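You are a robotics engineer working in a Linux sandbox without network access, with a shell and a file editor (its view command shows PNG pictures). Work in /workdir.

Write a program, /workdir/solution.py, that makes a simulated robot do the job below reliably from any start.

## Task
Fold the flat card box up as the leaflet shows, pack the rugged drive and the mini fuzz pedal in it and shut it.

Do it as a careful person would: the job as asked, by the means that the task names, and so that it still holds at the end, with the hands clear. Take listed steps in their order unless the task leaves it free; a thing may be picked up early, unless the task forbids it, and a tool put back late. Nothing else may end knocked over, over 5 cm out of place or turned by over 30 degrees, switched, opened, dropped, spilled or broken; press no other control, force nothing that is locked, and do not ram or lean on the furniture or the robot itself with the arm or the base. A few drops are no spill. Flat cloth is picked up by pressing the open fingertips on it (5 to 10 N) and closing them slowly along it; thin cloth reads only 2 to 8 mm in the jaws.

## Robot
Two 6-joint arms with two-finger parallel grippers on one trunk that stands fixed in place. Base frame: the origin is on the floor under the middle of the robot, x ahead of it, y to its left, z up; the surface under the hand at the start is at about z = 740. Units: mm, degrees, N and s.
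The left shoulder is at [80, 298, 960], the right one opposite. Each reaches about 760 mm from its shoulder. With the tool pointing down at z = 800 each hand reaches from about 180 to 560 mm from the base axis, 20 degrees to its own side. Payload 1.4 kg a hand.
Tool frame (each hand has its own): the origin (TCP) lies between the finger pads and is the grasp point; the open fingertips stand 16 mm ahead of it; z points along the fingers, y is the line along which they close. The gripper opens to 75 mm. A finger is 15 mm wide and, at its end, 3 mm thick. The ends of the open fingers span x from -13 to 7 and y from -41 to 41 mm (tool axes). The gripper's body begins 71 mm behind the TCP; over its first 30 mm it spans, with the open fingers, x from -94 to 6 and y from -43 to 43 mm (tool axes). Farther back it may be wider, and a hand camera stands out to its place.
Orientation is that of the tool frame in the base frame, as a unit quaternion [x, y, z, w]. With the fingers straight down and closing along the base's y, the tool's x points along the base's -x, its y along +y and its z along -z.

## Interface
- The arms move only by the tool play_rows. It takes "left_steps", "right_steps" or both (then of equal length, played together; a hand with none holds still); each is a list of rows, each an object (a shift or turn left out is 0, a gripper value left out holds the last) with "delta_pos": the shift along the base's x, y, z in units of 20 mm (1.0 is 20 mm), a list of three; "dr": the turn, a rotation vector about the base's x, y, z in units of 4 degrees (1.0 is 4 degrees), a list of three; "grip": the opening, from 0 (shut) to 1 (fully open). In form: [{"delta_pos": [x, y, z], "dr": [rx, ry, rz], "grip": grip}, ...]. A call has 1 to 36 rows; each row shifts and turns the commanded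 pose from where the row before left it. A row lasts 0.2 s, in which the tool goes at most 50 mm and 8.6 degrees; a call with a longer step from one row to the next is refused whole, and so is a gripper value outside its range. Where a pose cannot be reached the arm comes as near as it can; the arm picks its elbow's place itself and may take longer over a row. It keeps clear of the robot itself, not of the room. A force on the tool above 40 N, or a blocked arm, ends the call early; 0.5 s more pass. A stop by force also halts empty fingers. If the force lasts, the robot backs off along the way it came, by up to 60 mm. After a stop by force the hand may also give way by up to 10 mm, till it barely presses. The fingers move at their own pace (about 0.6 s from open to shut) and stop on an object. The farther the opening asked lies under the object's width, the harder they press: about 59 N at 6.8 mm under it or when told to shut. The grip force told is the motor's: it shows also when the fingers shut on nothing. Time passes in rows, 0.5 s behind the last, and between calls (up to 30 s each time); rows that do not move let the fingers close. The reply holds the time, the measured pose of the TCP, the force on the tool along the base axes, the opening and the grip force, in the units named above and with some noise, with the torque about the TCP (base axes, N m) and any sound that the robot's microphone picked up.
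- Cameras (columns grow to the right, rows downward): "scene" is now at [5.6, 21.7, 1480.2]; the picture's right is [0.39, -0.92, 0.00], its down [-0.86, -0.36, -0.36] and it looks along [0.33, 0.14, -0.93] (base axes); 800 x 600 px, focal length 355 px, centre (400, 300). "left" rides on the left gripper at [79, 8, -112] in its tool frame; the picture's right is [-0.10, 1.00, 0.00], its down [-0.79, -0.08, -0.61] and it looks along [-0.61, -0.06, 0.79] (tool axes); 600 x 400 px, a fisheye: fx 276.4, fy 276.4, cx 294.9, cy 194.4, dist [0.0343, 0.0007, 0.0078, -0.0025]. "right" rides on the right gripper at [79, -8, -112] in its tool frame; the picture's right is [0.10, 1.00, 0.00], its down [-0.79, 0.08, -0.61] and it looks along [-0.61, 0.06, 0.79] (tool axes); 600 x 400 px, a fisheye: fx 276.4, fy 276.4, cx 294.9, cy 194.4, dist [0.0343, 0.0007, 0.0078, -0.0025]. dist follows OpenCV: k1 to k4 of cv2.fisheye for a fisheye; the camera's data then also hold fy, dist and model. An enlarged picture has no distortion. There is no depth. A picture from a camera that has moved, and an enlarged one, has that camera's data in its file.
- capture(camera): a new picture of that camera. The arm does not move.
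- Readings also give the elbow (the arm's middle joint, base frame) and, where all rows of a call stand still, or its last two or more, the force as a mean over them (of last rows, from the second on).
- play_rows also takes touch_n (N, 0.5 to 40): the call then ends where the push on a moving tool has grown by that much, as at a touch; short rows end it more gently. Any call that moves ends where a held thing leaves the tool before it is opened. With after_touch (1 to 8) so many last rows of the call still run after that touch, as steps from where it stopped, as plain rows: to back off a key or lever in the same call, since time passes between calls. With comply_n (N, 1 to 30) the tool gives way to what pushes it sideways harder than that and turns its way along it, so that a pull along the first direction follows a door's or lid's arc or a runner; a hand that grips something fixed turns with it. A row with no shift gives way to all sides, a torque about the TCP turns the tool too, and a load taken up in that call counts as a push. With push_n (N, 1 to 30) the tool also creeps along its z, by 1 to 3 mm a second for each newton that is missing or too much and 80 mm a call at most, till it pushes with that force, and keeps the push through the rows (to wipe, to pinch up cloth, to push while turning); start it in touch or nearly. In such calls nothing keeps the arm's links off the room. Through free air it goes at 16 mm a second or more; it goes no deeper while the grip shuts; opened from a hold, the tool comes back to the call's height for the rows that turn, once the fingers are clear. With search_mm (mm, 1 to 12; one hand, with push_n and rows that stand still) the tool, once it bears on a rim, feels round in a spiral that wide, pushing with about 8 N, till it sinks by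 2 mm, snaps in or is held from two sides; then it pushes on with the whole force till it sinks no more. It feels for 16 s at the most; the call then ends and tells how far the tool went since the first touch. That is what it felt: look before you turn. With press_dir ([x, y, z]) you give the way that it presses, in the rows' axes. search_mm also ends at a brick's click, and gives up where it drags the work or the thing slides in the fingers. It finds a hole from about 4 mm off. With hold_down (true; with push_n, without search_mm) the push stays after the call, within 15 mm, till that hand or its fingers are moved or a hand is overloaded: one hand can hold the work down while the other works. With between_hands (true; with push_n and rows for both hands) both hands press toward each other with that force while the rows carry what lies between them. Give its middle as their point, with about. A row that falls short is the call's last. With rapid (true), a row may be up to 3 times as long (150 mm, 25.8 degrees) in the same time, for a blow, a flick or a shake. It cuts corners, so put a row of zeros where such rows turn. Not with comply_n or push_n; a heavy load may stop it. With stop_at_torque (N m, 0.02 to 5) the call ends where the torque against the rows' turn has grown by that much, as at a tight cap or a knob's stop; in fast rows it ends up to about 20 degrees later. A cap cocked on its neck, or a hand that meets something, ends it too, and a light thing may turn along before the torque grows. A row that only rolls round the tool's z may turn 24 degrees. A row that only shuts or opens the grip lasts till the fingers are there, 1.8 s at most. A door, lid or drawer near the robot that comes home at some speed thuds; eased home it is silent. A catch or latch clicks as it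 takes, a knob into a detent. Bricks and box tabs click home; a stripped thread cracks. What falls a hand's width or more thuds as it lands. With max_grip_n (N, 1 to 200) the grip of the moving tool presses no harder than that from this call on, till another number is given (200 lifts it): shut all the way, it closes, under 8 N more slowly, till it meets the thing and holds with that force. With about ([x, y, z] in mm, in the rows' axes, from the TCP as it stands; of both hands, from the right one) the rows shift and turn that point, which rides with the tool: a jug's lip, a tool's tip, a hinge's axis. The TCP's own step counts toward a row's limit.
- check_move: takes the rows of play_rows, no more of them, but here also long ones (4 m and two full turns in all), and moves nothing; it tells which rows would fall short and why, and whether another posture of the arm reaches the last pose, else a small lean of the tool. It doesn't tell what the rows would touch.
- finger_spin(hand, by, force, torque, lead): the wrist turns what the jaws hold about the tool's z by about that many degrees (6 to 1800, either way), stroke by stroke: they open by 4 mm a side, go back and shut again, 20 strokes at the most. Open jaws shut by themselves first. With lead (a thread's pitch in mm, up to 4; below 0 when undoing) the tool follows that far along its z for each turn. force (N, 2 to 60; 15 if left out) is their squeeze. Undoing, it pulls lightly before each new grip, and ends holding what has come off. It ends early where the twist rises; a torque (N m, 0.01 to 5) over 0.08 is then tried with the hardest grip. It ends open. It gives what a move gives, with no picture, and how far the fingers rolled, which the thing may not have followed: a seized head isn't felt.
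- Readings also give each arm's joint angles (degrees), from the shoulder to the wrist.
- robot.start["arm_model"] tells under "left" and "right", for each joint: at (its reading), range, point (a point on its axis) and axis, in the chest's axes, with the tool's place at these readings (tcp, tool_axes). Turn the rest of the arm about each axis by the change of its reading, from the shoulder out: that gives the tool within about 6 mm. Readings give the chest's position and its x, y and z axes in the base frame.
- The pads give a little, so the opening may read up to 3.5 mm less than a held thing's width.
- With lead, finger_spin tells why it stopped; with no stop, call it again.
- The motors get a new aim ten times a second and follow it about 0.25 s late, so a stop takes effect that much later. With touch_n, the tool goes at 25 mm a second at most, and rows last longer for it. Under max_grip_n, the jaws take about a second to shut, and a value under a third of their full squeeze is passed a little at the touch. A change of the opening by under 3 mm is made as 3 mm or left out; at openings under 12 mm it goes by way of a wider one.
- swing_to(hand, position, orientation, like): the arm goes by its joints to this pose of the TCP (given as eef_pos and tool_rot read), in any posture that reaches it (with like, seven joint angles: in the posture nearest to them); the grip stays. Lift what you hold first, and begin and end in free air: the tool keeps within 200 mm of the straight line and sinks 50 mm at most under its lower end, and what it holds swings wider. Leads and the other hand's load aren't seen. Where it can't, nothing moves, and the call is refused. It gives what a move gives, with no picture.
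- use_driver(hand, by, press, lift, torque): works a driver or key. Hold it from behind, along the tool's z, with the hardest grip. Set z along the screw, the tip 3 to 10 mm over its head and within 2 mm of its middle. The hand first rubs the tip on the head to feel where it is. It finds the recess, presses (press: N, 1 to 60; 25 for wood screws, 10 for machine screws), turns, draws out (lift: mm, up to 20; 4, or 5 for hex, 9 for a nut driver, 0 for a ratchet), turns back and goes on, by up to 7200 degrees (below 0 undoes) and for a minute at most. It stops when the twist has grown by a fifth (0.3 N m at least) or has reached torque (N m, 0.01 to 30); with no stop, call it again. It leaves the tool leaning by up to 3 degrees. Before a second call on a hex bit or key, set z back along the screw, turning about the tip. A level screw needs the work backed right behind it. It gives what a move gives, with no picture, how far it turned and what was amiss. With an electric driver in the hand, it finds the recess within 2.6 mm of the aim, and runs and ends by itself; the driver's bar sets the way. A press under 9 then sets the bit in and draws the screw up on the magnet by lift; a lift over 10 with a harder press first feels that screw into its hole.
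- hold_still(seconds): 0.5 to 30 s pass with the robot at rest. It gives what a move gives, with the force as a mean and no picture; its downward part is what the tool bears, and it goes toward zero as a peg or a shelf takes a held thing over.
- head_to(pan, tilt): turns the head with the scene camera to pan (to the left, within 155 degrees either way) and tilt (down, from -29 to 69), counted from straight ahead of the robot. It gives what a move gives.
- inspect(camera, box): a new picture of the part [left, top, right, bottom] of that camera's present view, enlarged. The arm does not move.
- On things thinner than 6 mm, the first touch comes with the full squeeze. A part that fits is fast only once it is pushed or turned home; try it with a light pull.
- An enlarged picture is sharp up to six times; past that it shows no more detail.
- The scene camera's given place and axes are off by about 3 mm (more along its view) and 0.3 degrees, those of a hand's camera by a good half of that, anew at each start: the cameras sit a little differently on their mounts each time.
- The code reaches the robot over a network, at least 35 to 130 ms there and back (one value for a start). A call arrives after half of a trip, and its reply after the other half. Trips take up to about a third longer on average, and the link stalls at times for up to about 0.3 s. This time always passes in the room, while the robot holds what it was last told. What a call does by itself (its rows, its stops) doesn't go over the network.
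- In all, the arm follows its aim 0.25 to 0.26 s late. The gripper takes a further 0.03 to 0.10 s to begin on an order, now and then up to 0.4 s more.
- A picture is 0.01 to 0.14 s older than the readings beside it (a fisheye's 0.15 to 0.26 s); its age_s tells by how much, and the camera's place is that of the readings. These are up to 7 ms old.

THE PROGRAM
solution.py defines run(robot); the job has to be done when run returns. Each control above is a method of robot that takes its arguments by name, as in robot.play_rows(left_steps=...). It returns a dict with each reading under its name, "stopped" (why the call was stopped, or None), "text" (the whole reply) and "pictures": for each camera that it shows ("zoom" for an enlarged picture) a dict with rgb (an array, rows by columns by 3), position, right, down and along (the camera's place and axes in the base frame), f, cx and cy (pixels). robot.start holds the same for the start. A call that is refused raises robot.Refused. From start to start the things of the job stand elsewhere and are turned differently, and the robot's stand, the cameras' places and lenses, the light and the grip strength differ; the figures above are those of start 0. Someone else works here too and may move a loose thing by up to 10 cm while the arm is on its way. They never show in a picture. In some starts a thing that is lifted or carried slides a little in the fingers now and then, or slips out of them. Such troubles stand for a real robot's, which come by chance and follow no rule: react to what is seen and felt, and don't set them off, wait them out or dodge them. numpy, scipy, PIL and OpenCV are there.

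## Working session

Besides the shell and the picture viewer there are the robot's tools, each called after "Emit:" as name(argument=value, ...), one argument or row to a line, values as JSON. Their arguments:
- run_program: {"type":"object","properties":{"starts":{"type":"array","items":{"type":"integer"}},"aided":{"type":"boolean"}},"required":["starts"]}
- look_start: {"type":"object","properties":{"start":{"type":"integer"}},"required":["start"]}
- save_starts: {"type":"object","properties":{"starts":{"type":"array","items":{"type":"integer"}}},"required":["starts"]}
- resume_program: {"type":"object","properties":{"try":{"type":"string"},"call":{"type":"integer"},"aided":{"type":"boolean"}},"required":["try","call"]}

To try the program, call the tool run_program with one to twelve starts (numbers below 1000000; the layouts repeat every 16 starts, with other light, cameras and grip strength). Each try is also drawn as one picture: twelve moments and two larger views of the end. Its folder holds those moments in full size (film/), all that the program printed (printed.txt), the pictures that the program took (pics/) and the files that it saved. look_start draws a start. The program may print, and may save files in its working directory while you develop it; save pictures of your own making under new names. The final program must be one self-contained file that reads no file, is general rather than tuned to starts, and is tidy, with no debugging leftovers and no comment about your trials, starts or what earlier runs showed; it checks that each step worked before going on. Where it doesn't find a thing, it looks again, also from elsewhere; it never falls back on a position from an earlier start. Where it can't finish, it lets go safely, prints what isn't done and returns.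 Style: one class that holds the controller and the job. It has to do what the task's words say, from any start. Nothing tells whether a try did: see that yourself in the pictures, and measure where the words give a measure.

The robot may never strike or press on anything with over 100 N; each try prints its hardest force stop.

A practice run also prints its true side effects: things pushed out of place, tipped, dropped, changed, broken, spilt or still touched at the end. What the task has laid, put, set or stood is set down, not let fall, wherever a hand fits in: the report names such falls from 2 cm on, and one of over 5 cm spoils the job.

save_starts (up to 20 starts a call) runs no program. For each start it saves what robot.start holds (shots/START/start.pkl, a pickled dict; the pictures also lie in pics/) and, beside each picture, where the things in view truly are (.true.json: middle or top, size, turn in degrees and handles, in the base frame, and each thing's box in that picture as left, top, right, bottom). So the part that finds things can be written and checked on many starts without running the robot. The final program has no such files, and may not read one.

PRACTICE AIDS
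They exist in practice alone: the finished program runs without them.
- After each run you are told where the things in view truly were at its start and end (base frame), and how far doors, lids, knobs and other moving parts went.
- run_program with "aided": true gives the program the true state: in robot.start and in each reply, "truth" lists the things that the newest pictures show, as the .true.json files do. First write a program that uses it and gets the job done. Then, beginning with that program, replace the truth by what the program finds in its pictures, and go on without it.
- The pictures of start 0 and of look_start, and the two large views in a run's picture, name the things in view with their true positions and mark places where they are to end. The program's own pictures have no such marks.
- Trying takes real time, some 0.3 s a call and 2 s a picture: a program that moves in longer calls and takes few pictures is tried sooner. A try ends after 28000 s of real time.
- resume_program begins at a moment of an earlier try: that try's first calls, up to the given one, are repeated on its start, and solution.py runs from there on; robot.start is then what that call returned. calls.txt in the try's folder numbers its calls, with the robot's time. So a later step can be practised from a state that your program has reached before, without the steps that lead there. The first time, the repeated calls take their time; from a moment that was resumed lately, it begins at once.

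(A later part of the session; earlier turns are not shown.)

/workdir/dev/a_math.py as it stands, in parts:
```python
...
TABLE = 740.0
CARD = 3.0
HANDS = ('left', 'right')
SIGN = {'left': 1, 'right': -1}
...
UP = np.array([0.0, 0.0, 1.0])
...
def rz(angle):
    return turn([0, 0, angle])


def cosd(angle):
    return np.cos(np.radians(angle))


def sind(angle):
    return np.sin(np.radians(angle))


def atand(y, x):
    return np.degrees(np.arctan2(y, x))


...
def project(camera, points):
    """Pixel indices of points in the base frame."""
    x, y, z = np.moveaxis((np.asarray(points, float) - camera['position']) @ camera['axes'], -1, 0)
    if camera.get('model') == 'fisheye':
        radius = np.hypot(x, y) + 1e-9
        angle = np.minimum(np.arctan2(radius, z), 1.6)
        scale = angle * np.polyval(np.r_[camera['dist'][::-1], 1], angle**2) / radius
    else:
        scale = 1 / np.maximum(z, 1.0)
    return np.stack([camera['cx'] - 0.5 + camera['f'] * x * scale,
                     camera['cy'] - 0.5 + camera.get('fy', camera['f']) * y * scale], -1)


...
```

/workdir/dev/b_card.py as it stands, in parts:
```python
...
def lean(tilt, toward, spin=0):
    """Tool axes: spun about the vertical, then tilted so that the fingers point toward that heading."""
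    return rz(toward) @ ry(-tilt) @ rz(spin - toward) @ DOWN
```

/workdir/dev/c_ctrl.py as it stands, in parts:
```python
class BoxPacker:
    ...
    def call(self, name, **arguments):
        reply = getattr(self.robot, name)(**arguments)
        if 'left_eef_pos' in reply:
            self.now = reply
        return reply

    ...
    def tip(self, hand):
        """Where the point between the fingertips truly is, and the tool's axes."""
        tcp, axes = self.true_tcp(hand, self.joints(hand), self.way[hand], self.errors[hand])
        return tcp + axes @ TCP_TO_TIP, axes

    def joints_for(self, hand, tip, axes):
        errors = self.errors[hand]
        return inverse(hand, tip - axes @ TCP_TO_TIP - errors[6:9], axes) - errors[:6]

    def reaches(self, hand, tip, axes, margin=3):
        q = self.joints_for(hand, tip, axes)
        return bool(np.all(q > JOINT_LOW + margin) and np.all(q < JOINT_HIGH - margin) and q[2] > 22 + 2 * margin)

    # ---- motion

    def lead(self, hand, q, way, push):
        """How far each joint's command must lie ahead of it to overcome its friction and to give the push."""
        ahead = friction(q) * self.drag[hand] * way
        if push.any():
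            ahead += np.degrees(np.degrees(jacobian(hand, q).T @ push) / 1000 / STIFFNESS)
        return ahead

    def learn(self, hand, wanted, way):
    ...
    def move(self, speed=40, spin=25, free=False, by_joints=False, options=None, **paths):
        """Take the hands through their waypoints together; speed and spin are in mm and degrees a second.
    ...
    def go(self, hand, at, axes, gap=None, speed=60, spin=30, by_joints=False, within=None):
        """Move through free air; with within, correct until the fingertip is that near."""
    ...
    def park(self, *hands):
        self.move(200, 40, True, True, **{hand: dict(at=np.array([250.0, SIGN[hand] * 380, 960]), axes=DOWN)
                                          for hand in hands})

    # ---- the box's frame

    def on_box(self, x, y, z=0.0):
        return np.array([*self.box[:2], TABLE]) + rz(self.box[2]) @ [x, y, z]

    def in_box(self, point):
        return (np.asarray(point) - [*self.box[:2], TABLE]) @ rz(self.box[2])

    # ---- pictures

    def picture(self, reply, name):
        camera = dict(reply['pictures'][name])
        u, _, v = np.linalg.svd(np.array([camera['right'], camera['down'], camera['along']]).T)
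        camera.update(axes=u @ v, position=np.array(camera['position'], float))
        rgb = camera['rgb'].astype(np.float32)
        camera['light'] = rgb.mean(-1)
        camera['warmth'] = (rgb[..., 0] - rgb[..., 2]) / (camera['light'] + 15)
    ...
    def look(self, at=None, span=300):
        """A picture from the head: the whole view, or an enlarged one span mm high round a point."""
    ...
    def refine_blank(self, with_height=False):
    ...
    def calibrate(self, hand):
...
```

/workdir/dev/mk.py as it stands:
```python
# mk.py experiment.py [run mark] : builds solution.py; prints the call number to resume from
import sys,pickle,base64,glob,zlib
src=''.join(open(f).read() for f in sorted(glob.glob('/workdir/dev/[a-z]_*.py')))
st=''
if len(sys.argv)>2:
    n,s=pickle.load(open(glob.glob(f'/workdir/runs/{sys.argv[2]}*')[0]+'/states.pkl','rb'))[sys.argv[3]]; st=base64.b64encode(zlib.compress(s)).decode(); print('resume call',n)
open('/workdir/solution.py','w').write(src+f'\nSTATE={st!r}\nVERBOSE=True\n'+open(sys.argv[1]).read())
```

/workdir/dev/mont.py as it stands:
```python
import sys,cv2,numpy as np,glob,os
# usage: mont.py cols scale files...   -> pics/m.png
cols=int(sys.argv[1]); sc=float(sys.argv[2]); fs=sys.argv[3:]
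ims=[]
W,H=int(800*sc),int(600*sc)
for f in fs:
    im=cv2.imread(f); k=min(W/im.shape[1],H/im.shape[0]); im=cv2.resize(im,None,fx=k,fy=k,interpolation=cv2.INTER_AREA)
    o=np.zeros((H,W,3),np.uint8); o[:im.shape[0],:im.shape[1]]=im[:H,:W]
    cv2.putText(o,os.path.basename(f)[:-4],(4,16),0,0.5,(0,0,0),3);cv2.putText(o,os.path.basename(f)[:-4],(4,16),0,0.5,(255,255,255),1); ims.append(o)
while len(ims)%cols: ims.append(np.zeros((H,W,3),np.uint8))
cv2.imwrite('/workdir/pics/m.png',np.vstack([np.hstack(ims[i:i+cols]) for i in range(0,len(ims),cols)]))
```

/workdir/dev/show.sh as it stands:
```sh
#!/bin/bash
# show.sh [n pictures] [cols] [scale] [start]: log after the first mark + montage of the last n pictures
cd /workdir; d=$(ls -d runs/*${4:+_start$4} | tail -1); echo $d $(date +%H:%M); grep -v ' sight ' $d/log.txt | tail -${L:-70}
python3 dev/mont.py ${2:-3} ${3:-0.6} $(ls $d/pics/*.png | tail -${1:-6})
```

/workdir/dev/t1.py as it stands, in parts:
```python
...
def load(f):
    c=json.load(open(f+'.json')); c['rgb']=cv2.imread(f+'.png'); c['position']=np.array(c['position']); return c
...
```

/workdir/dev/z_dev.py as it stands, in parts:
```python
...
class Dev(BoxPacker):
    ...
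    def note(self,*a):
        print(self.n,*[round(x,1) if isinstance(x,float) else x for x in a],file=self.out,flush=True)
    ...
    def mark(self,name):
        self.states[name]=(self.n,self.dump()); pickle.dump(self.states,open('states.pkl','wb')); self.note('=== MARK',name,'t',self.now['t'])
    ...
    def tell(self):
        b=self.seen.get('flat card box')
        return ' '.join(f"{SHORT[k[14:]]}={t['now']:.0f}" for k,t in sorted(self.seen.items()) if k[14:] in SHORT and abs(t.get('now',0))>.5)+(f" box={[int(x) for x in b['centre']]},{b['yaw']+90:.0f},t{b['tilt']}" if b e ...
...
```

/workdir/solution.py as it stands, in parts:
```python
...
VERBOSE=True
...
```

```bash
cd /workdir
cat > dev/e7.py <<'EOF'
def experiment(d):
    global VERBOSE
    d.box=np.array([432-2.4,99-5.1,6.0])
    B=rz(d.box[2]); VERBOSE=False
    def ang(n='left side'):
        d.look(d.on_box(0,60,0),300); d.call('capture',camera='right') if 'flat card box left side' not in d.seen else 0; return d.tell()
    d.go('left',d.on_box(0,110,80),B@lean(20,-90,0))
    A=B@lean(30,70,70)
    d.go('right',d.on_box(0,-30,50),A,60,150,by_joints=True)
    d.go('right',d.on_box(0,-30,10),A)
    d.move(right=dict(at=d.on_box(0,-30,4),push=-20*UP))
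    A=B@lean(35,-90,0)
    d.go('left',d.on_box(0,130,60),A,0); d.go('left',d.on_box(0,115,30),A,0)
    d.mark('ready')
    def W(a,f,r=31):
        return dict(at=d.on_box(0,91.4+r*cosd(a)+3*sind(a),1.5+r*sind(a)-3*cosd(a)),axes=A,push=B@[0,-f*sind(a),f*cosd(a)])
    def fin(): return d.in_box(d.tip('left')[0]),np.array(d.now['left_ft_force'])@B
    for a in (90,110,130,150,165,180):
        d.move(20,left=W(a,min(9,(a-75)/6))); d.note(a,*fin(),ang())
    for hold in (0,0,10,30):
        if hold: d.call('hold_still',seconds=hold); d.note(ang())
        d.move(40,left=[W(a,max(0,min(9,(a-100)/8))) for a in (160,140,120,100,80,60)]); d.note('rest',hold,*fin(),ang())
        if hold==30: break
        d.move(20,left=[W(a,max(.1,min(9,(a-85)/7))) for a in (90,110,130,150,165,180)]); d.note(*fin(),ang())
EOF
python3 dev/mk.py dev/e7.py 020 end
```

```text
resume call 140
```

Emit:
resume_program(
  try="020_start2",
  call=140,
  aided=true,
)

```text
start 2: the program ran to its end; ended at 350 s after 36 calls; force stops 0; side effects: post box is still touched; picture: runs/021_start2/film.png
truly, at the start (base frame, mm): flat card box middle [430.0, 100.0, 741.0], turned -83.0 degrees; rugged drive middle [468.0, -135.0, 749.0], turned 177.0 degrees; flat card box inside top [432.0, 100.0, 743.0], turned -83.0 degrees; mini fuzz pedal middle [333.0, -101.0, 756.0], turned -61.0 degrees; folded teal t-shirt middle [414.0, 507.0, 771.0], turned -89.0 degrees; folded teal t-shirt middle [423.0, 512.0, 750.0], turned -91.0 degrees; cleaner bottle cap middle [291.0, -370.0, 748.0], turned 90.0 degrees; caddy middle [414.0, -550.0, 766.0], turned -90.0 degrees; duster middle [436.0, -294.0, 756.0], its own corners [[422.0, -178.0, 742.0], [363.0, -267.0,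 741.0], [352.0, -387.0, 741.0], [504.0, -300.0, 741.0]], 29% lying open; head cleaner bottle middle [545.0, -385.0, 780.0], turned -90.0 degrees; cracked roller middle [375.0, -750.0, 747.0], turned -90.0 degrees; flat card box left front ear middle [327.0, 201.0, 741.0], turned to -0.0 degrees (shut 90.0, open 0.0); swab tube middle [550.0, -265.0, 780.0], turned -90.0 degrees; flat card box left side middle [417.0, 212.0, 741.0], turned to 0.0 degrees (shut 90.0, open 0.0); teal t-shirt middle [699.0, 520.0, 775.0], its own corners (two of the hem, then the upper outer ends) [[618.0, 525.0, 742.0], [694.0, 543.0, 741.0], [715.0, 422.0, 741.0], [638.0, 593.0, 743.0]], the middle of its top edge [790.0, 468.0, 742.0], 17% lying open; flat card box left back ear middle [504.0, 222.0, 741.0], turned to 0.0 degrees (shut 90.0, open 0.0)
truly, at the end (base frame, mm): flat card box middle [433.0, 99.0, 741.0], turned -84.0 degrees; rugged drive middle [468.0, -135.0, 749.0], turned 177.0 degrees; flat card box inside top [435.0, 99.0, 743.0], turned -84.0 degrees; mini fuzz pedal middle [333.0, -101.0, 756.0], turned -61.0 degrees; flat card box left side middle [423.0, 187.0, 763.0], turned to 96.0 degrees (shut 90.0, open 0.0); flat card box right side middle [445.0, -14.0, 742.0], turned to 0.6 degrees (shut 90.0, open 0.0); flat card box left front ear middle [339.0, 197.0, 765.0], turned to -44.4 degrees (shut 90.0, open 0.0); flat card box left back ear middle [502.0, 213.0, 765.0], turned to -44.5 degrees (shut 90.0, open 0.0); flat card box front wall middle [345.0, 89.0, 742.0], turned to 0.8 degrees (shut 90.0, open 0.0); flat card box right front ear middle [355.0, -23.0, 742.0], turned to 1.1 degrees (shut 90.0, open 0.0); flat card box back wall middle [521.0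, 108.0, 741.0], turned to 0.1 degrees (shut 90.0, open 0.0); flat card box wall top middle [320.0, 87.0, 742.0], turned to 1.2 degrees (shut 90.0, open 0.0); flat card box right back ear middle [532.0, -4.0, 742.0], turned to 1.0 degrees (shut 90.0, open 0.0); flat card box inner wall middle [296.0, 84.0, 743.0], turned to -0.0 degrees (shut 90.0, open 0.0); flat card box left lid wing middle [595.0, 220.0, 742.0], turned to 0.0 degrees (shut 90.0, open 0.0); flat card box lid middle [603.0, 117.0, 742.0], turned to -0.1 degrees (shut 90.0, open 0.0)
truly, parts that move: flat card box left front ear turns from 90 (shut) to 0 (open) degrees: -0 at the start, -77.6 to -0 on the way, -44.4 at the end; flat card box left side turns from 90 (shut) to 0 (open) degrees: 0 at the start, 0 to 160.3 on the way, 96 at the end; flat card box left back ear turns from 90 (shut) to 0 (open) degrees: 0 at the start, -77.5 to 0.2 on the way, -44.5 at the end; flat card box front wall turns from 90 (shut) to 0 (open) degrees: 0.2 at the start, 0.2 to 2.7 on the way, 0.8 at the end; flat card box back wall turns from 90 (shut) to 0 (open) degrees: 0 at the start, -1.3 to 3.1 on the way, 0.1 at the end; flat card box wall top turns from 90 (shut) to 0 (open) degrees: -0 at the start, -0 to 1.3 on the way, 1.2 at the end; flat card box inner wall turns from 90 (shut) to 0 (open) degrees: -0 at the start, -0 to -0 on the way, -0 at the end; flat card box left lid wing turns from 90 (shut) to 0 (open) degrees: -0 at the start, -0 to -0 on the way, 0 at the end
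```

```bash
cd /workdir && dev/show.sh 8 4 0.4
```

```text
runs/021_start2 04:45
146 === MARK ready t 275.1
148 90 [-4.3 91.1 31.5] [ 6.9  2.2 -3.7] F=1 lf=-1 ls=95 rb=1 rf=1 rs=1 T=1 box=[432, 99, 741],6,t0
150 110 [-1.9 76.5 31.2] [3.7 3.6 1.9] F=1 lf=-1 ls=118 rb=1 rf=1 rs=1 T=1 box=[432, 99, 741],6,t0
152 130 [-2.4 67.2 24.7] [0.9 4.2 6.6] F=1 lb=-2 lf=-2 ls=136 rb=1 rf=1 rs=1 T=1 box=[432, 99, 741],6,t0
154 150 [-2.3 65.5 21.7] [-2.1  5.5 12.7] F=1 lb=-12 lf=-12 ls=141 rb=1 rf=1 rs=1 T=1 box=[432, 99, 741],6,t0
156 165 [-2.6 64.7 19. ] [-1.1  6.  15.7] F=1 lb=-22 lf=-22 ls=145 rb=1 rf=1 rs=1 T=1 box=[432, 99, 741],6,t0
158 180 [-2.3 63.9 16.6] [-1.9  4.9 19.6] F=1 lb=-35 lf=-35 ls=149 rb=1 rf=1 rs=1 T=1 box=[432, 99, 741],6,t0
160 rest 0 [  0.7 107.   29.3] [-8.3 -2.3  1.8] F=1 lb=-19 lf=-19 ls=86 rb=1 rf=1 rs=1 T=1 box=[432, 99, 741],6,t0
162 [-3.5 65.1 14.1] [-1.2  5.  19.6] F=1 lb=-46 lf=-46 ls=152 rb=1 rf=1 rs=1 T=1 box=[433, 99, 741],6,t0
164 rest 0 [  1.7 109.1  29. ] [-7.4 -1.2  2.7] F=1 lb=-28 lf=-28 ls=88 rb=1 rf=1 rs=1 T=1 box=[433, 99, 741],6,t0
166 [-2.4 63.3 11.3] [-2.9  4.  17.5] F=1 lb=-71 lf=-71 ls=159 rb=1 rf=1 rs=1 T=1 box=[433, 99, 741],6,t0
168 F=1 lb=-77 lf=-77 ls=160 rb=1 rf=1 rs=1 T=1 box=[433, 99, 741],6,t0
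170 rest 10 [ -0.7 109.   27.7] [-8.2 -1.9  2.1] F=1 lb=-44 lf=-44 ls=96 rb=1 rf=1 rs=1 T=1 box=[433, 99, 741],6,t0
172 [-3.1 62.3 10.5] [-3.5  2.8 16.4] F=1 lb=-76 lf=-76 ls=160 rb=1 rf=1 rs=1 T=1 box=[433, 99, 741],6,t0
174 F=1 lb=-78 lf=-78 ls=160 rb=1 rf=1 rs=1 T=1 box=[433, 99, 741],6,t0
176 rest 30 [ -0.  108.   27.6] [-8.5 -1.5  2.8] F=1 lb=-44 lf=-44 ls=96 rb=1 rf=1 rs=1 T=1 box=[433, 99, 741],6,t0
176 === MARK end t 350.1
```

```bash
cd /workdir
ls runs/002_start0/pics runs/003_start11/pics | head -60
```

```text
runs/002_start0/pics:
000_left.json
000_left.png
000_right.json
000_right.png
000_scene.json
000_scene.png
001_zoom.json
001_zoom.png
003_scene.json
003_scene.png
005_zoom.json
005_zoom.png
006_zoom.json
006_zoom.png
007_zoom.json
007_zoom.png
008_zoom.json
008_zoom.png
009_zoom.json
009_zoom.png
010_zoom.json
010_zoom.png

runs/003_start11/pics:
000_left.json
000_left.png
000_right.json
000_right.png
000_scene.json
000_scene.png
007_scene.json
007_scene.png
008_zoom.json
008_zoom.png
010_zoom.json
010_zoom.png
011_zoom.json
011_zoom.png
014_zoom.json
014_zoom.png
015_zoom.json
015_zoom.png
017_zoom.json
017_zoom.png
018_zoom.json
018_zoom.png
021_zoom.json
021_zoom.png
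022_zoom.json
022_zoom.png
024_zoom.json
024_zoom.png
025_zoom.json
025_zoom.png
```

```bash
cd /workdir && python3 dev/mont.py 4 0.25 runs/002_start0/pics/*zoom.png
```

```text
(no output)
```

View /workdir/pics/m.png

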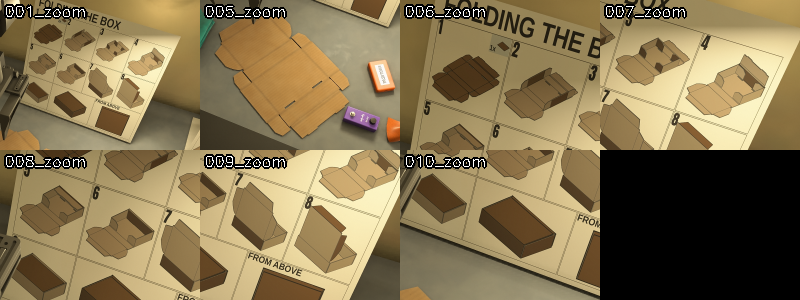

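View /workdir/runs/002_start0/pics/001_zoom.png

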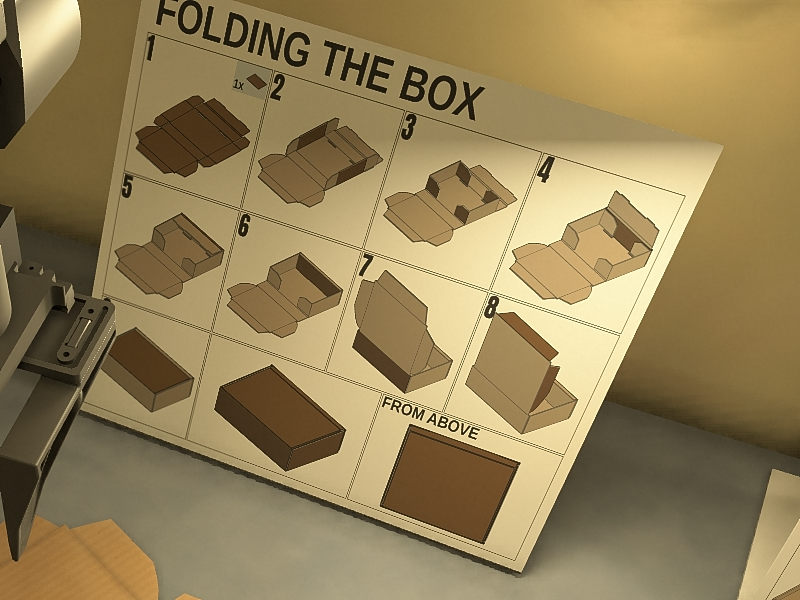

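```bash
cd /workdir && ls shots shots/0 shots/0/pics && cat > dev/t8.py <<'EOF'
import pickle,glob
exec(open('/workdir/dev/a_math.py').read())
ims=[]
for s in range(16):
    st=pickle.load(open(f'/workdir/shots/{s}/start.pkl','rb'))
    c=dict(st['pictures']['scene']); c['axes']=np.array([c['right'],c['down'],c['along']]).T; c['position']=np.array(c['position'])
    xs=np.arange(850,100,-3.); ys=np.arange(600,-420,-3.)
    P=np.stack([*np.meshgrid(xs,ys,indexing='ij'),np.full((len(xs),len(ys)),742)],-1)
    px=project(c,P).astype(np.float32); im=cv2.remap(np.ascontiguousarray(c['rgb'][...,::-1]),px[...,0],px[...,1],cv2.INTER_LINEAR)
    for x in range(200,801,100): cv2.line(im,(0,int((850-x)/3)),(999,int((850-x)/3)),(255,255,255) if x==400 else (90,90,90),1)
    for y in range(-400,600,100): cv2.line(im,(int((600-y)/3),0),(int((600-y)/3),999),(255,255,255) if y==0 else (90,90,90),1)
    cv2.putText(im,str(s),(3,20),0,.7,(0,255,255),2); ims.append(im)
cv2.imwrite('/workdir/pics/m.png',np.vstack([np.hstack(ims[i:i+4]) for i in range(0,16,4)]))
EOF
python3 dev/t8.py
```

```text
shots:
0
1
10
11
12
13
14
15
2
3
4
5
6
7
8
9

shots/0:
pics
start.pkl

shots/0/pics:
000_left.json
000_left.png
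000_left.true.json
000_right.json
000_right.png
000_right.true.json
000_scene.json
000_scene.png
000_scene.true.json
```

View /workdir/pics/m.png

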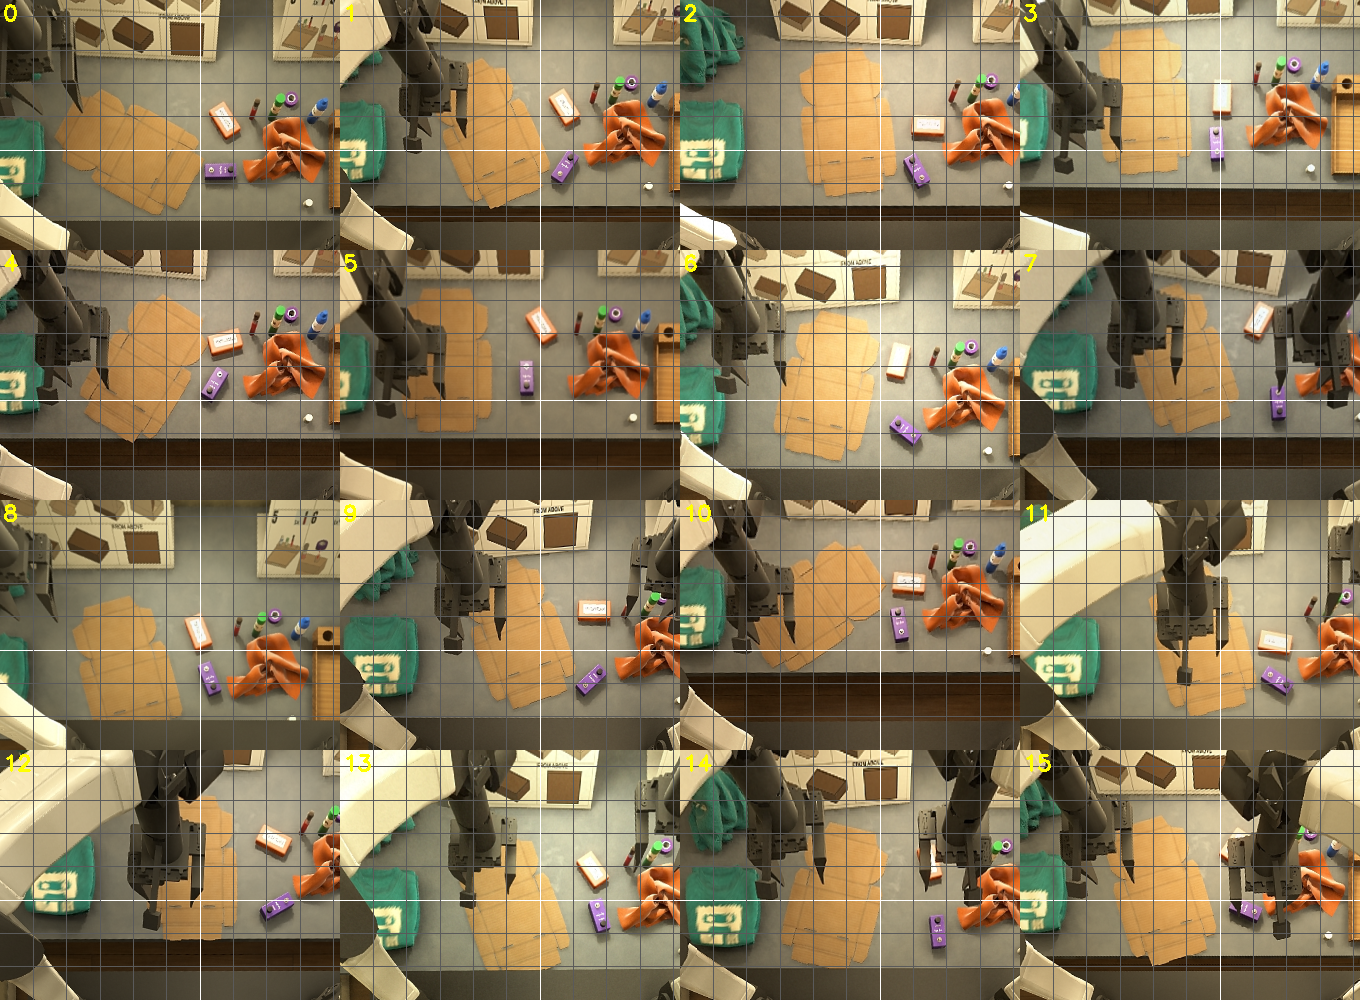

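```bash
cd /workdir
python3 - <<'EOF'
s=open('/workdir/dev/c_ctrl.py').read()
s=s.replace("""    # ---- motion
""","""    def bearing(self, hand, at):
        return atand(at[1] - SIGN[hand] * 300, at[0] - 60)

    def leaning(self, hand, points, least=0):
        \"\"\"The tool leaning along the arm just enough to reach all these points.\"\"\"
        bearing = self.bearing(hand, np.mean(points, 0))
        for tilt in range(least, 51, 5):
            axes = lean(tilt, bearing, bearing)
            if all(self.reaches(hand, point, axes, 7) for point in points):
                return axes
        return None

    # ---- motion
""")
open('/workdir/dev/c_ctrl.py','w').write(s)
EOF
cat > dev/d_job.py <<'EOF'

    # ---- the job

    def drag_blank(self, goal):
        """Press on the flat blank with both hands and slide it to the goal pose."""
        start = self.box.copy()
        count = int(max(np.linalg.norm((goal - start)[:2]) / 20, abs(goal[2] - start[2]) / 8)) + 1
        poses = np.linspace(start, goal, count + 1)
        tracks, axes = {}, {}
        for hand in HANDS:
            tracks[hand] = [np.array([*pose[:2], TABLE]) + rz(pose[2]) @ [0, SIGN[hand] * 108, CARD] for pose in poses]
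            axes[hand] = self.leaning(hand, tracks[hand], 15)
        self.move(150, 40, True, True, **{hand: dict(at=tracks[hand][0] + 50 * UP, axes=axes[hand], gap=0) for hand in HANDS})
        self.move(50, 25, True, **{hand: dict(at=tracks[hand][0] + 6 * UP, axes=axes[hand]) for hand in HANDS})
        paths = {}
        for hand, track in tracks.items():
            paths[hand] = [dict(at=track[0], axes=axes[hand], push=-8 * UP)]
            for last, at in zip(track, track[1:]):
                paths[hand].append(dict(at=at, push=3.5 * (at - last) / (np.linalg.norm(at - last) + 1) - 8 * UP))
            paths[hand] += [dict(seconds=0.4), dict(push=-3 * UP), dict(at=track[-1] + 40 * UP, push=0 * UP)]
        self.move(30, **paths)
EOF
cat > dev/e8.py <<'EOF'
def experiment(d):
    global VERBOSE
    VERBOSE=False
    t=d.truth['flat card box']; d.box=np.array([*t['centre'][:2],t['yaw']+90])
    d.call('head_to',pan=10,tilt=62); d.park(*HANDS); d.look()
    d.note(d.refine_blank(True),d.box,d.scene_shift)
    for h in HANDS:
        d.calibrate(h); d.note(d.errors[h],d.drag[h]); d.park(h)
    d.note(d.refine_blank(),d.box); t=d.truth['flat card box']; d.off=d.box-np.array([*t['centre'][:2],t['yaw']+90])
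    d.mark('cal'); VERBOSE=True
    goal=np.array([385,85,0.])
    for k in range(3):
        d.drag_blank(goal); d.park(*HANDS); d.look(); t=d.truth['flat card box']; d.box=np.array([*t['centre'][:2],t['yaw']+90])+d.off
        d.note(d.refine_blank(),d.box)
        if np.all(abs(d.box-goal)<[8,8,3]): break
    d.mark('placed')
EOF
python3 dev/mk.py dev/e8.py
```

```text
(no output)
```

Emit:
run_program(
  starts=[13,12],
  aided=true,
)

```text
start 13: the program ran to its end; ended at 100 s after 73 calls; force stops 1, the hardest at 43 N; side effects: post box right side is still touched; picture: runs/022_start13/film.png
truly, at the start (base frame, mm): flat card box middle [332.0, 72.0, 741.0], turned -71.0 degrees; rugged drive middle [481.0, -154.0, 749.0], turned -56.0 degrees; flat card box inside top [333.0, 72.0, 743.0], turned -71.0 degrees; mini fuzz pedal middle [343.0, -172.0, 756.0], turned 107.0 degrees; flat card box left side middle [296.0, 179.0, 741.0], turned to 0.0 degrees (shut 90.0, open 0.0); flat card box back wall middle [415.0, 100.0, 741.0], turned to -0.0 degrees (shut 90.0, open 0.0); flat card box front wall middle [248.0, 43.0, 741.0], turned to -0.0 degrees (shut 90.0, open 0.0); flat card box left back ear middle [379.0, 207.0, 741.0], turned to 0.0 degrees (shut 90.0, open 0.0); flat card box left front ear middle [210.0, 150.0, 741.0], turned to -0.0 degrees (shut 90.0, open 0.0); flat card box wall top middle [225.0, 35.0, 741.0], turned to -0.0 degrees (shut 90.0, open 0.0); flat card box inner wall middle [202.0, 27.0, 741.0], turned to -0.0 degrees (shut 90.0, open 0.0); flat card box right side middle [368.0, -36.0, 741.0], turned to 0.0 degrees (shut 90.0, open 0.0); flat card box lid middle [494.0, 126.0, 741.0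], turned to -0.0 degrees (shut 90.0, open 0.0); flat card box right back ear middle [451.0, -7.0, 741.0], turned to 0.0 degrees (shut 90.0, open 0.0); flat card box right front ear middle [283.0, -64.0, 741.0], turned to 0.0 degrees (shut 90.0, open 0.0); flat card box left lid wing middle [464.0, 225.0, 741.0], turned to 0.0 degrees (shut 90.0, open 0.0)
truly, at the end (base frame, mm): flat card box middle [331.0, 67.0, 741.0], turned -71.0 degrees; rugged drive middle [481.0, -154.0, 749.0], turned -56.0 degrees; flat card box inside top [333.0, 67.0, 743.0], turned -71.0 degrees; mini fuzz pedal middle [343.0, -172.0, 756.0], turned 107.0 degrees; flat card box right side middle [368.0, -40.0, 741.0], turned to -0.0 degrees (shut 90.0, open 0.0); flat card box left side middle [295.0, 174.0, 742.0], turned to -0.0 degrees (shut 90.0, open 0.0); flat card box right front ear middle [282.0, -69.0, 742.0], turned to 0.4 degrees (shut 90.0, open 0.0); flat card box left front ear middle [210.0, 145.0, 742.0], turned to -0.0 degrees (shut 90.0, open 0.0); flat card box right back ear middle [450.0, -12.0, 742.0], turned to 0.4 degrees (shut 90.0, open 0.0); flat card box left back ear middle [378.0, 202.0, 742.0], turned to 0.0 degrees (shut 90.0, open 0.0); flat card box front wall middle [248.0, 39.0, 742.0], turned to 0.0 degrees (shut 90.0, open 0.0); flat card box back wall middle [415.0, 95.0, 741.0], turned to 0.0 degrees (shut 90.0, open 0.0); flat card box wall top middle [224.0, 31.0, 742.0], turned to -0.0 degrees (shut 90.0, open 0.0); flat card box inner wall middle [201.0, 23.0, 742.0], turned to -0.0 degrees (shut 90.0, open 0.0); flat card box right lid wing middle [529.0, 25.0, 742.0], turned to 0.0 degrees (shut 90.0, open 0.0); flat card box left lid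 wing middle [463.0, 220.0, 742.0], turned to -0.0 degrees (shut 90.0, open 0.0)
truly, parts that move: flat card box left side turns from 90 (shut) to 0 (open) degrees: 0 at the start, 0 to 0 on the way, -0 at the end; flat card box back wall turns from 90 (shut) to 0 (open) degrees: -0 at the start, -0 to 0.1 on the way, 0 at the end; flat card box front wall turns from 90 (shut) to 0 (open) degrees: -0 at the start, -0 to -0 on the way, 0 at the end; flat card box left back ear turns from 90 (shut) to 0 (open) degrees: 0 at the start, 0 to 0 on the way, 0 at the end; flat card box left front ear turns from 90 (shut) to 0 (open) degrees: -0 at the start, -0 to -0 on the way, -0 at the end; flat card box wall top turns from 90 (shut) to 0 (open) degrees: -0 at the start, -0 to -0 on the way, -0 at the end; flat card box inner wall turns from 90 (shut) to 0 (open) degrees: -0 at the start, -0 to -0 on the way, -0 at the end; flat card box right side turns from 90 (shut) to 0 (open) degrees: 0 at the start, 0 to 0 on the way, -0 at the end

start 12: the program ran to its end; ended at 105 s after 67 calls; force stops 0; side effects: none; picture: runs/022_start12/film.png
truly, at the start (base frame, mm): flat card box middle [441.0, 22.0, 741.0], turned -90.0 degrees; rugged drive middle [571.0, -219.0, 749.0], turned 153.0 degrees; flat card box inside top [443.0, 22.0, 743.0], turned -90.0 degrees; mini fuzz pedal middle [374.0, -228.0, 756.0], turned 29.0 degrees; flat card box inner wall middle [303.0, 22.0, 741.0], turned to -0.0 degrees (shut 90.0, open 0.0); flat card box wall top middle [328.0, 22.0, 741.0], turned to -0.0 degrees (shut 90.0, open 0.0); cleaner bottle cap middle [341.0, -470.0, 748.0], turned 90.0 degrees; flat card box front wall middle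 [353.0, 22.0, 741.0], turned to -0.0 degrees (shut 90.0, open 0.0); flat card box left front ear middle [350.0, 135.0, 741.0], turned to -0.0 degrees (shut 90.0, open 0.0); flat card box right front ear middle [351.0, -91.0, 741.0], turned to -0.0 degrees (shut 90.0, open 0.0); flat card box left side middle [441.0, 135.0, 741.0], turned to 0.0 degrees (shut 90.0, open 0.0); flat card box right side middle [441.0, -91.0, 741.0], turned to 0.0 degrees (shut 90.0, open 0.0); duster middle [486.0, -394.0, 756.0], its own corners [[472.0, -278.0, 742.0], [413.0, -367.0, 741.0], [402.0, -487.0, 741.0], [553.0, -401.0, 741.0]], 29% lying open; flat card box back wall middle [529.0, 22.0, 741.0], turned to -0.0 degrees (shut 90.0, open 0.0); flat card box left back ear middle [528.0, 135.0, 741.0], turned to 0.0 degrees (shut 90.0, open 0.0); flat card box right back ear middle [529.0, -91.0, 741.0], turned to 0.0 degrees (shut 90.0, open 0.0)
truly, at the end (base frame, mm): flat card box middle [393.0, 76.0, 742.0], turned -90.0 degrees; rugged drive middle [571.0, -219.0, 749.0], turned 153.0 degrees; flat card box inside top [394.0, 76.0, 743.0], turned -90.0 degrees; mini fuzz pedal middle [374.0, -228.0, 756.0], turned 29.0 degrees; cleaner bottle cap middle [341.0, -470.0, 748.0], turned 90.0 degrees; folded teal t-shirt middle [465.0, 407.0, 771.0], turned -89.0 degrees; flat card box left front ear middle [303.0, 189.0, 742.0], turned to 0.1 degrees (shut 90.0, open 0.0); folded teal t-shirt middle [473.0, 412.0, 750.0], turned -91.0 degrees; duster middle [486.0, -394.0, 756.0], its own corners [[472.0, -278.0, 742.0], [413.0, -367.0, 741.0], [402.0, -487.0, 741.0], [553.0, -401.0, 741.0]], 29% lying open; flat card box left side middle [393.0, 189.0, 741.0], turned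 to -0.0 degrees (shut 90.0, open 0.0); flat card box left back ear middle [481.0, 188.0, 742.0], turned to 0.2 degrees (shut 90.0, open 0.0); flat card box inner wall middle [255.0, 76.0, 742.0], turned to -0.0 degrees (shut 90.0, open 0.0); flat card box wall top middle [280.0, 76.0, 742.0], turned to -0.0 degrees (shut 90.0, open 0.0); flat card box front wall middle [304.0, 76.0, 742.0], turned to 0.1 degrees (shut 90.0, open 0.0); swab tube middle [600.0, -365.0, 780.0], turned -90.0 degrees; dust brush middle [600.0, -305.0, 776.0], turned -90.0 degrees
truly, parts that move: flat card box inner wall turns from 90 (shut) to 0 (open) degrees: -0 at the start, -0 to -0 on the way, -0 at the end; flat card box wall top turns from 90 (shut) to 0 (open) degrees: -0 at the start, -0 to -0 on the way, -0 at the end; flat card box front wall turns from 90 (shut) to 0 (open) degrees: -0 at the start, -0 to 0.1 on the way, 0.1 at the end; flat card box left front ear turns from 90 (shut) to 0 (open) degrees: -0 at the start, -0 to 0.1 on the way, 0.1 at the end; flat card box right front ear turns from 90 (shut) to 0 (open) degrees: -0 at the start, -0 to 0.1 on the way, 0.1 at the end; flat card box left side turns from 90 (shut) to 0 (open) degrees: 0 at the start, 0 to 0 on the way, -0 at the end; flat card box right side turns from 90 (shut) to 0 (open) degrees: 0 at the start, 0 to 0 on the way, -0 at the end; flat card box back wall turns from 90 (shut) to 0 (open) degrees: -0 at the start, -0 to -0 on the way, -0 at the end
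```

```bash
cd /workdir && dev/show.sh 2 2 0.5 13;  dev/show.sh 2 2 0.5 12
```

```text
runs/022_start13 04:52
4 True [332.5  71.   19.2] [ 0.   0.  -4.2]
28 [-1.   0.6 -0.  -0.3 -0.1 -2.6 -1.  -3.1  0.3  0.1 -1.7  0.4  0.   0.1  0.1] [0.9 1.  0.9 0.9 0.9 1. ]
53 [ 0.   0.8 -0.4  3.   0.3  0.7 14.2 -2.5 -0.5 -0.1 -1.4 -0.9 -0.2 -0.   0. ] [0.9 1.  1.  1.1 0.9 1.1]
55 True [332.4  71.   19.2]
55 === MARK cal t 78.8
56    l [ -2.1 110.4  50.8] err [-2.1  2.4 -2.2] F [0.6 0.4 4. ] w 0.0
56    r [  -3.3 -107.9   50.9] err [-3.3  0.1 -2.1] F [-8.  -4.   2.1] w 0.0
57 TEXT ["left hand out of reach, approached as far as the arm can: row 5 (row 5: the arm would meet the robot's body; short by 8.0 mm and 0.0 degrees)"]
57    l [ -3.  111.2  17.1] err [-3.   3.2  8.1] F [1.1 1.  5.1] w 0.0
57    r [  -4.6 -109.8    7.5] err [-4.6 -1.8 -1.5] F [1.  1.4 3.6] w 0.0
58 TEXT ["left hand out of reach, approached as far as the arm can: row 1 (row 1: the arm would meet the robot's body; short by 4.0 mm and 1.0 degrees)"]
58    l [ -3.  110.2  16.1] err [-92.7  12.2 -26.9] F [-0.2  0.5  4.8] w 0.0
58    r [  -4.  -110.3    2.5] err [-22.8  -4.2 -40.5] F [-6.4 -2.8  6.1] w 0.0
59 TEXT ["left hand out of reach, approached as far as the arm can: row 1 (row 1: the arm would meet the robot's body; short by 42.0 mm and 2.0 degrees)"]
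59    l [ -3.1 110.3  15.9] err [ -26.8 -208.6 -204.1] F [-0.3  0.1  4.9] w 0.0
59    r [  -4.2 -112.3    1.6] err [ 221.9  286.6 -218.4] F [ 3.8  6.5 11.4] w 0.0
61 True [332.6  71.1  19.2]
62 TEXT ["left hand out of reach, approached as far as the arm can: row 1 (row 1: the arm would meet the robot's body; short by 31.0 mm and 3.0 degrees)"]
62    l [ -3.4 110.3  15.8] err [ -3.4   2.3 -37.2] F [-0.  -0.3  3.9] w 0.0
62    r [  -4.  -110.    -0.9] err [ -4.   -2.  -53.9] F [-10.9  -5.4  25.3] w 0.0
63 TEXT ["left hand out of reach, approached as far as the arm can: row 1 (row 1: the arm would meet the robot's body; short by 26.0 mm and 0.0 degrees)"]
63    l [ -3.9 111.   16.2] err [-3.9  3.   7.2] F [-0.1 -0.7  4.9] w 0.0
63    r [  -7.3 -111.6   -6.7] err [ -7.3  -3.6 -15.7] F [-13.3  -7.   36.2] w 0.0
64 STOPPED stopped in row 2 (right hand): the force on the tool passed its limit at 43 N (the readings are from after the stop); the commanded pose is now the measured one
64 TEXT ["left hand out of reach, approached as far as the arm can: row 1 (row 1: the arm would meet the robot's body; short by 26.0 mm and 4.0 degrees)"]
64    l [ -3.3 110.4  15.9] err [-92.9  12.5 -27.1] F [-0.9  0.5 -0.2] w 0.0
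64    r [  -1.8 -107.2    1.8] err [-20.3  -1.1 -41.2] F [7.4 3.  5.5] w 0.3
65    l [ 21.4 319.3 221.7] err [-2.3  0.4  1.7] F [ 0.2 -1.6 -4.3] w 0.0
65    r [-233.7 -398.1  212.2] err [-7.1  0.6 -7.8] F [ 5.7 -1.2  2.2] w 0.0
67 True [331.9  66.3  19.1]
68    l [ -1.4 110.3  46.2] err [-1.4  2.3 -6.8] F [1.2 0.5 4.2] w 0.0
68    r [  -0.2 -108.7   48.7] err [-0.2 -0.7 -4.3] F [-8.5 -4.3  2.5] w 0.0
69 TEXT ["left hand out of reach, approached as far as the arm can: row 4 (row 4: the arm would meet the robot's body; short by 9.0 mm and 0.0 degrees)"]
69    l [ -3.5 111.6  15.9] err [-3.5  3.6  6.9] F [ 0.7 -0.2  4.6] w 0.0
69    r [  -4.7 -113.1    4. ] err [-4.7 -5.1 -5. ] F [-0.1  1.6  4.3] w 0.0
70 TEXT ["left hand out of reach, approached as far as the arm can: row 1 (row 1: the arm would meet the robot's body; short by 9.0 mm and 2.0 degrees)"]
70    l [ -3.7 110.   15.1] err [-95.4   7.8 -27.9] F [1.1 0.6 5. ] w 0.0
70    r [  -2.4 -109.9    2.1] err [-23.3  -8.1 -40.9] F [-3.2 -2.5  6.9] w 0.0
71 TEXT ["left hand out of reach, approached as far as the arm can: row 1 (row 1: the arm would meet the robot's body; short by 42.0 mm and 2.0 degrees)"]
71    l [ -4.  111.   14.4] err [ -29.4 -212.2 -205.6] F [-0.   0.2  4.6] w 0.0
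71    r [  -2.5 -113.     1.5] err [ 221.2  281.8 -218.5] F [ 3.1  3.9 13.2] w 0.0
73 True [332.1  66.4  19.2]
73 === MARK placed t 99.6
73 === MARK end t 99.6
runs/022_start12 04:52
4 True [438.9  25.5   0.4] [ 0.   0.  -3.8]
28 [ 0.3  0.1  0.1  0.   1.5 -1.5 -0.3 -0.2  0.   2.8 -0.3 -1.2  0.   0.1  0. ] [0.8 1.  1.  1.  1.  1. ]
53 [-0.1  0.4 -0.1  0.4 -0.   2.7  1.7  0.5 -0.3 -0.3  0.1 -0.4 -0.  -0.1  0. ] [0.9 1.  0.9 0.9 0.9 1.1]
55 True [438.8  25.5   0.4]
55 === MARK cal t 77.6
56    l [ -1.9 108.   50.3] err [-1.9 -0.  -2.7] F [-8.3  4.1  1.2] w 0.0
56    r [  -5.  -105.5   50.4] err [-5.   2.5 -2.6] F [-8.8 -5.2  1.5] w 0.0
57    l [ -1.7 108.6   7.4] err [-1.7  0.6 -1.6] F [ 1.1 -1.1  4.2] w 0.0
57    r [  -1.9 -109.1    7.9] err [-1.9 -1.1 -1.1] F [-0.7  1.1  3.5] w 0.0
58    l [-54.9 167.5  43.3] err [-2.2 -0.3  0.3] F [-0.4 -0.9 -6. ] w 0.0
58    r [-52.5 -52.2  41.7] err [ 1.6 -4.1 -1.3] F [ 0.6 -0.8 -5.5] w 0.0
59    l [-188.4  357.3  219.9] err [-1.8  1.7 -0.1] F [ 1.  -1.2 -5.1] w 0.0
59    r [-193.1 -404.   220. ] err [-1.7  0.4  0. ] F [ 6.8 -0.5  3.1] w 0.0
61 True [393.6  75.5   0.1]
62    l [ -1.1 109.3  52. ] err [-1.1  1.3 -1. ] F [0.9 1.6 4. ] w 0.0
62    r [  -3.1 -106.8   52.6] err [-3.1  1.2 -0.4] F [-6.7 -6.9  1.7] w 0.0
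63    l [ -1.2 108.9   9.2] err [-1.2  0.9  0.2] F [1.4 0.8 4. ] w 0.0
63    r [  -1.6 -110.4    7.1] err [-1.6 -2.4 -1.9] F [-0.1  0.9  4.6] w 0.0
64    l [ -7.7 115.6  43.3] err [ 0.7 -1.9  0.3] F [-1.3 -1.5 -4.8] w 0.0
64    r [  -5.  -103.8   41.7] err [ 3.8 -5.3 -1.3] F [ 1.5  0.3 -6.1] w 0.0
65    l [-141.7  304.7  220.9] err [ 1.4 -0.1  0.9] F [ 1.4 -0.7 -4.4] w 0.0
65    r [-144.5 -455.   220.7] err [-0.1  0.2  0.7] F [ 6.6 -0.7  2.3] w 0.0
67 True [390.4  79.1  -0. ]
67 === MARK placed t 104.7
67 === MARK end t 104.7
```

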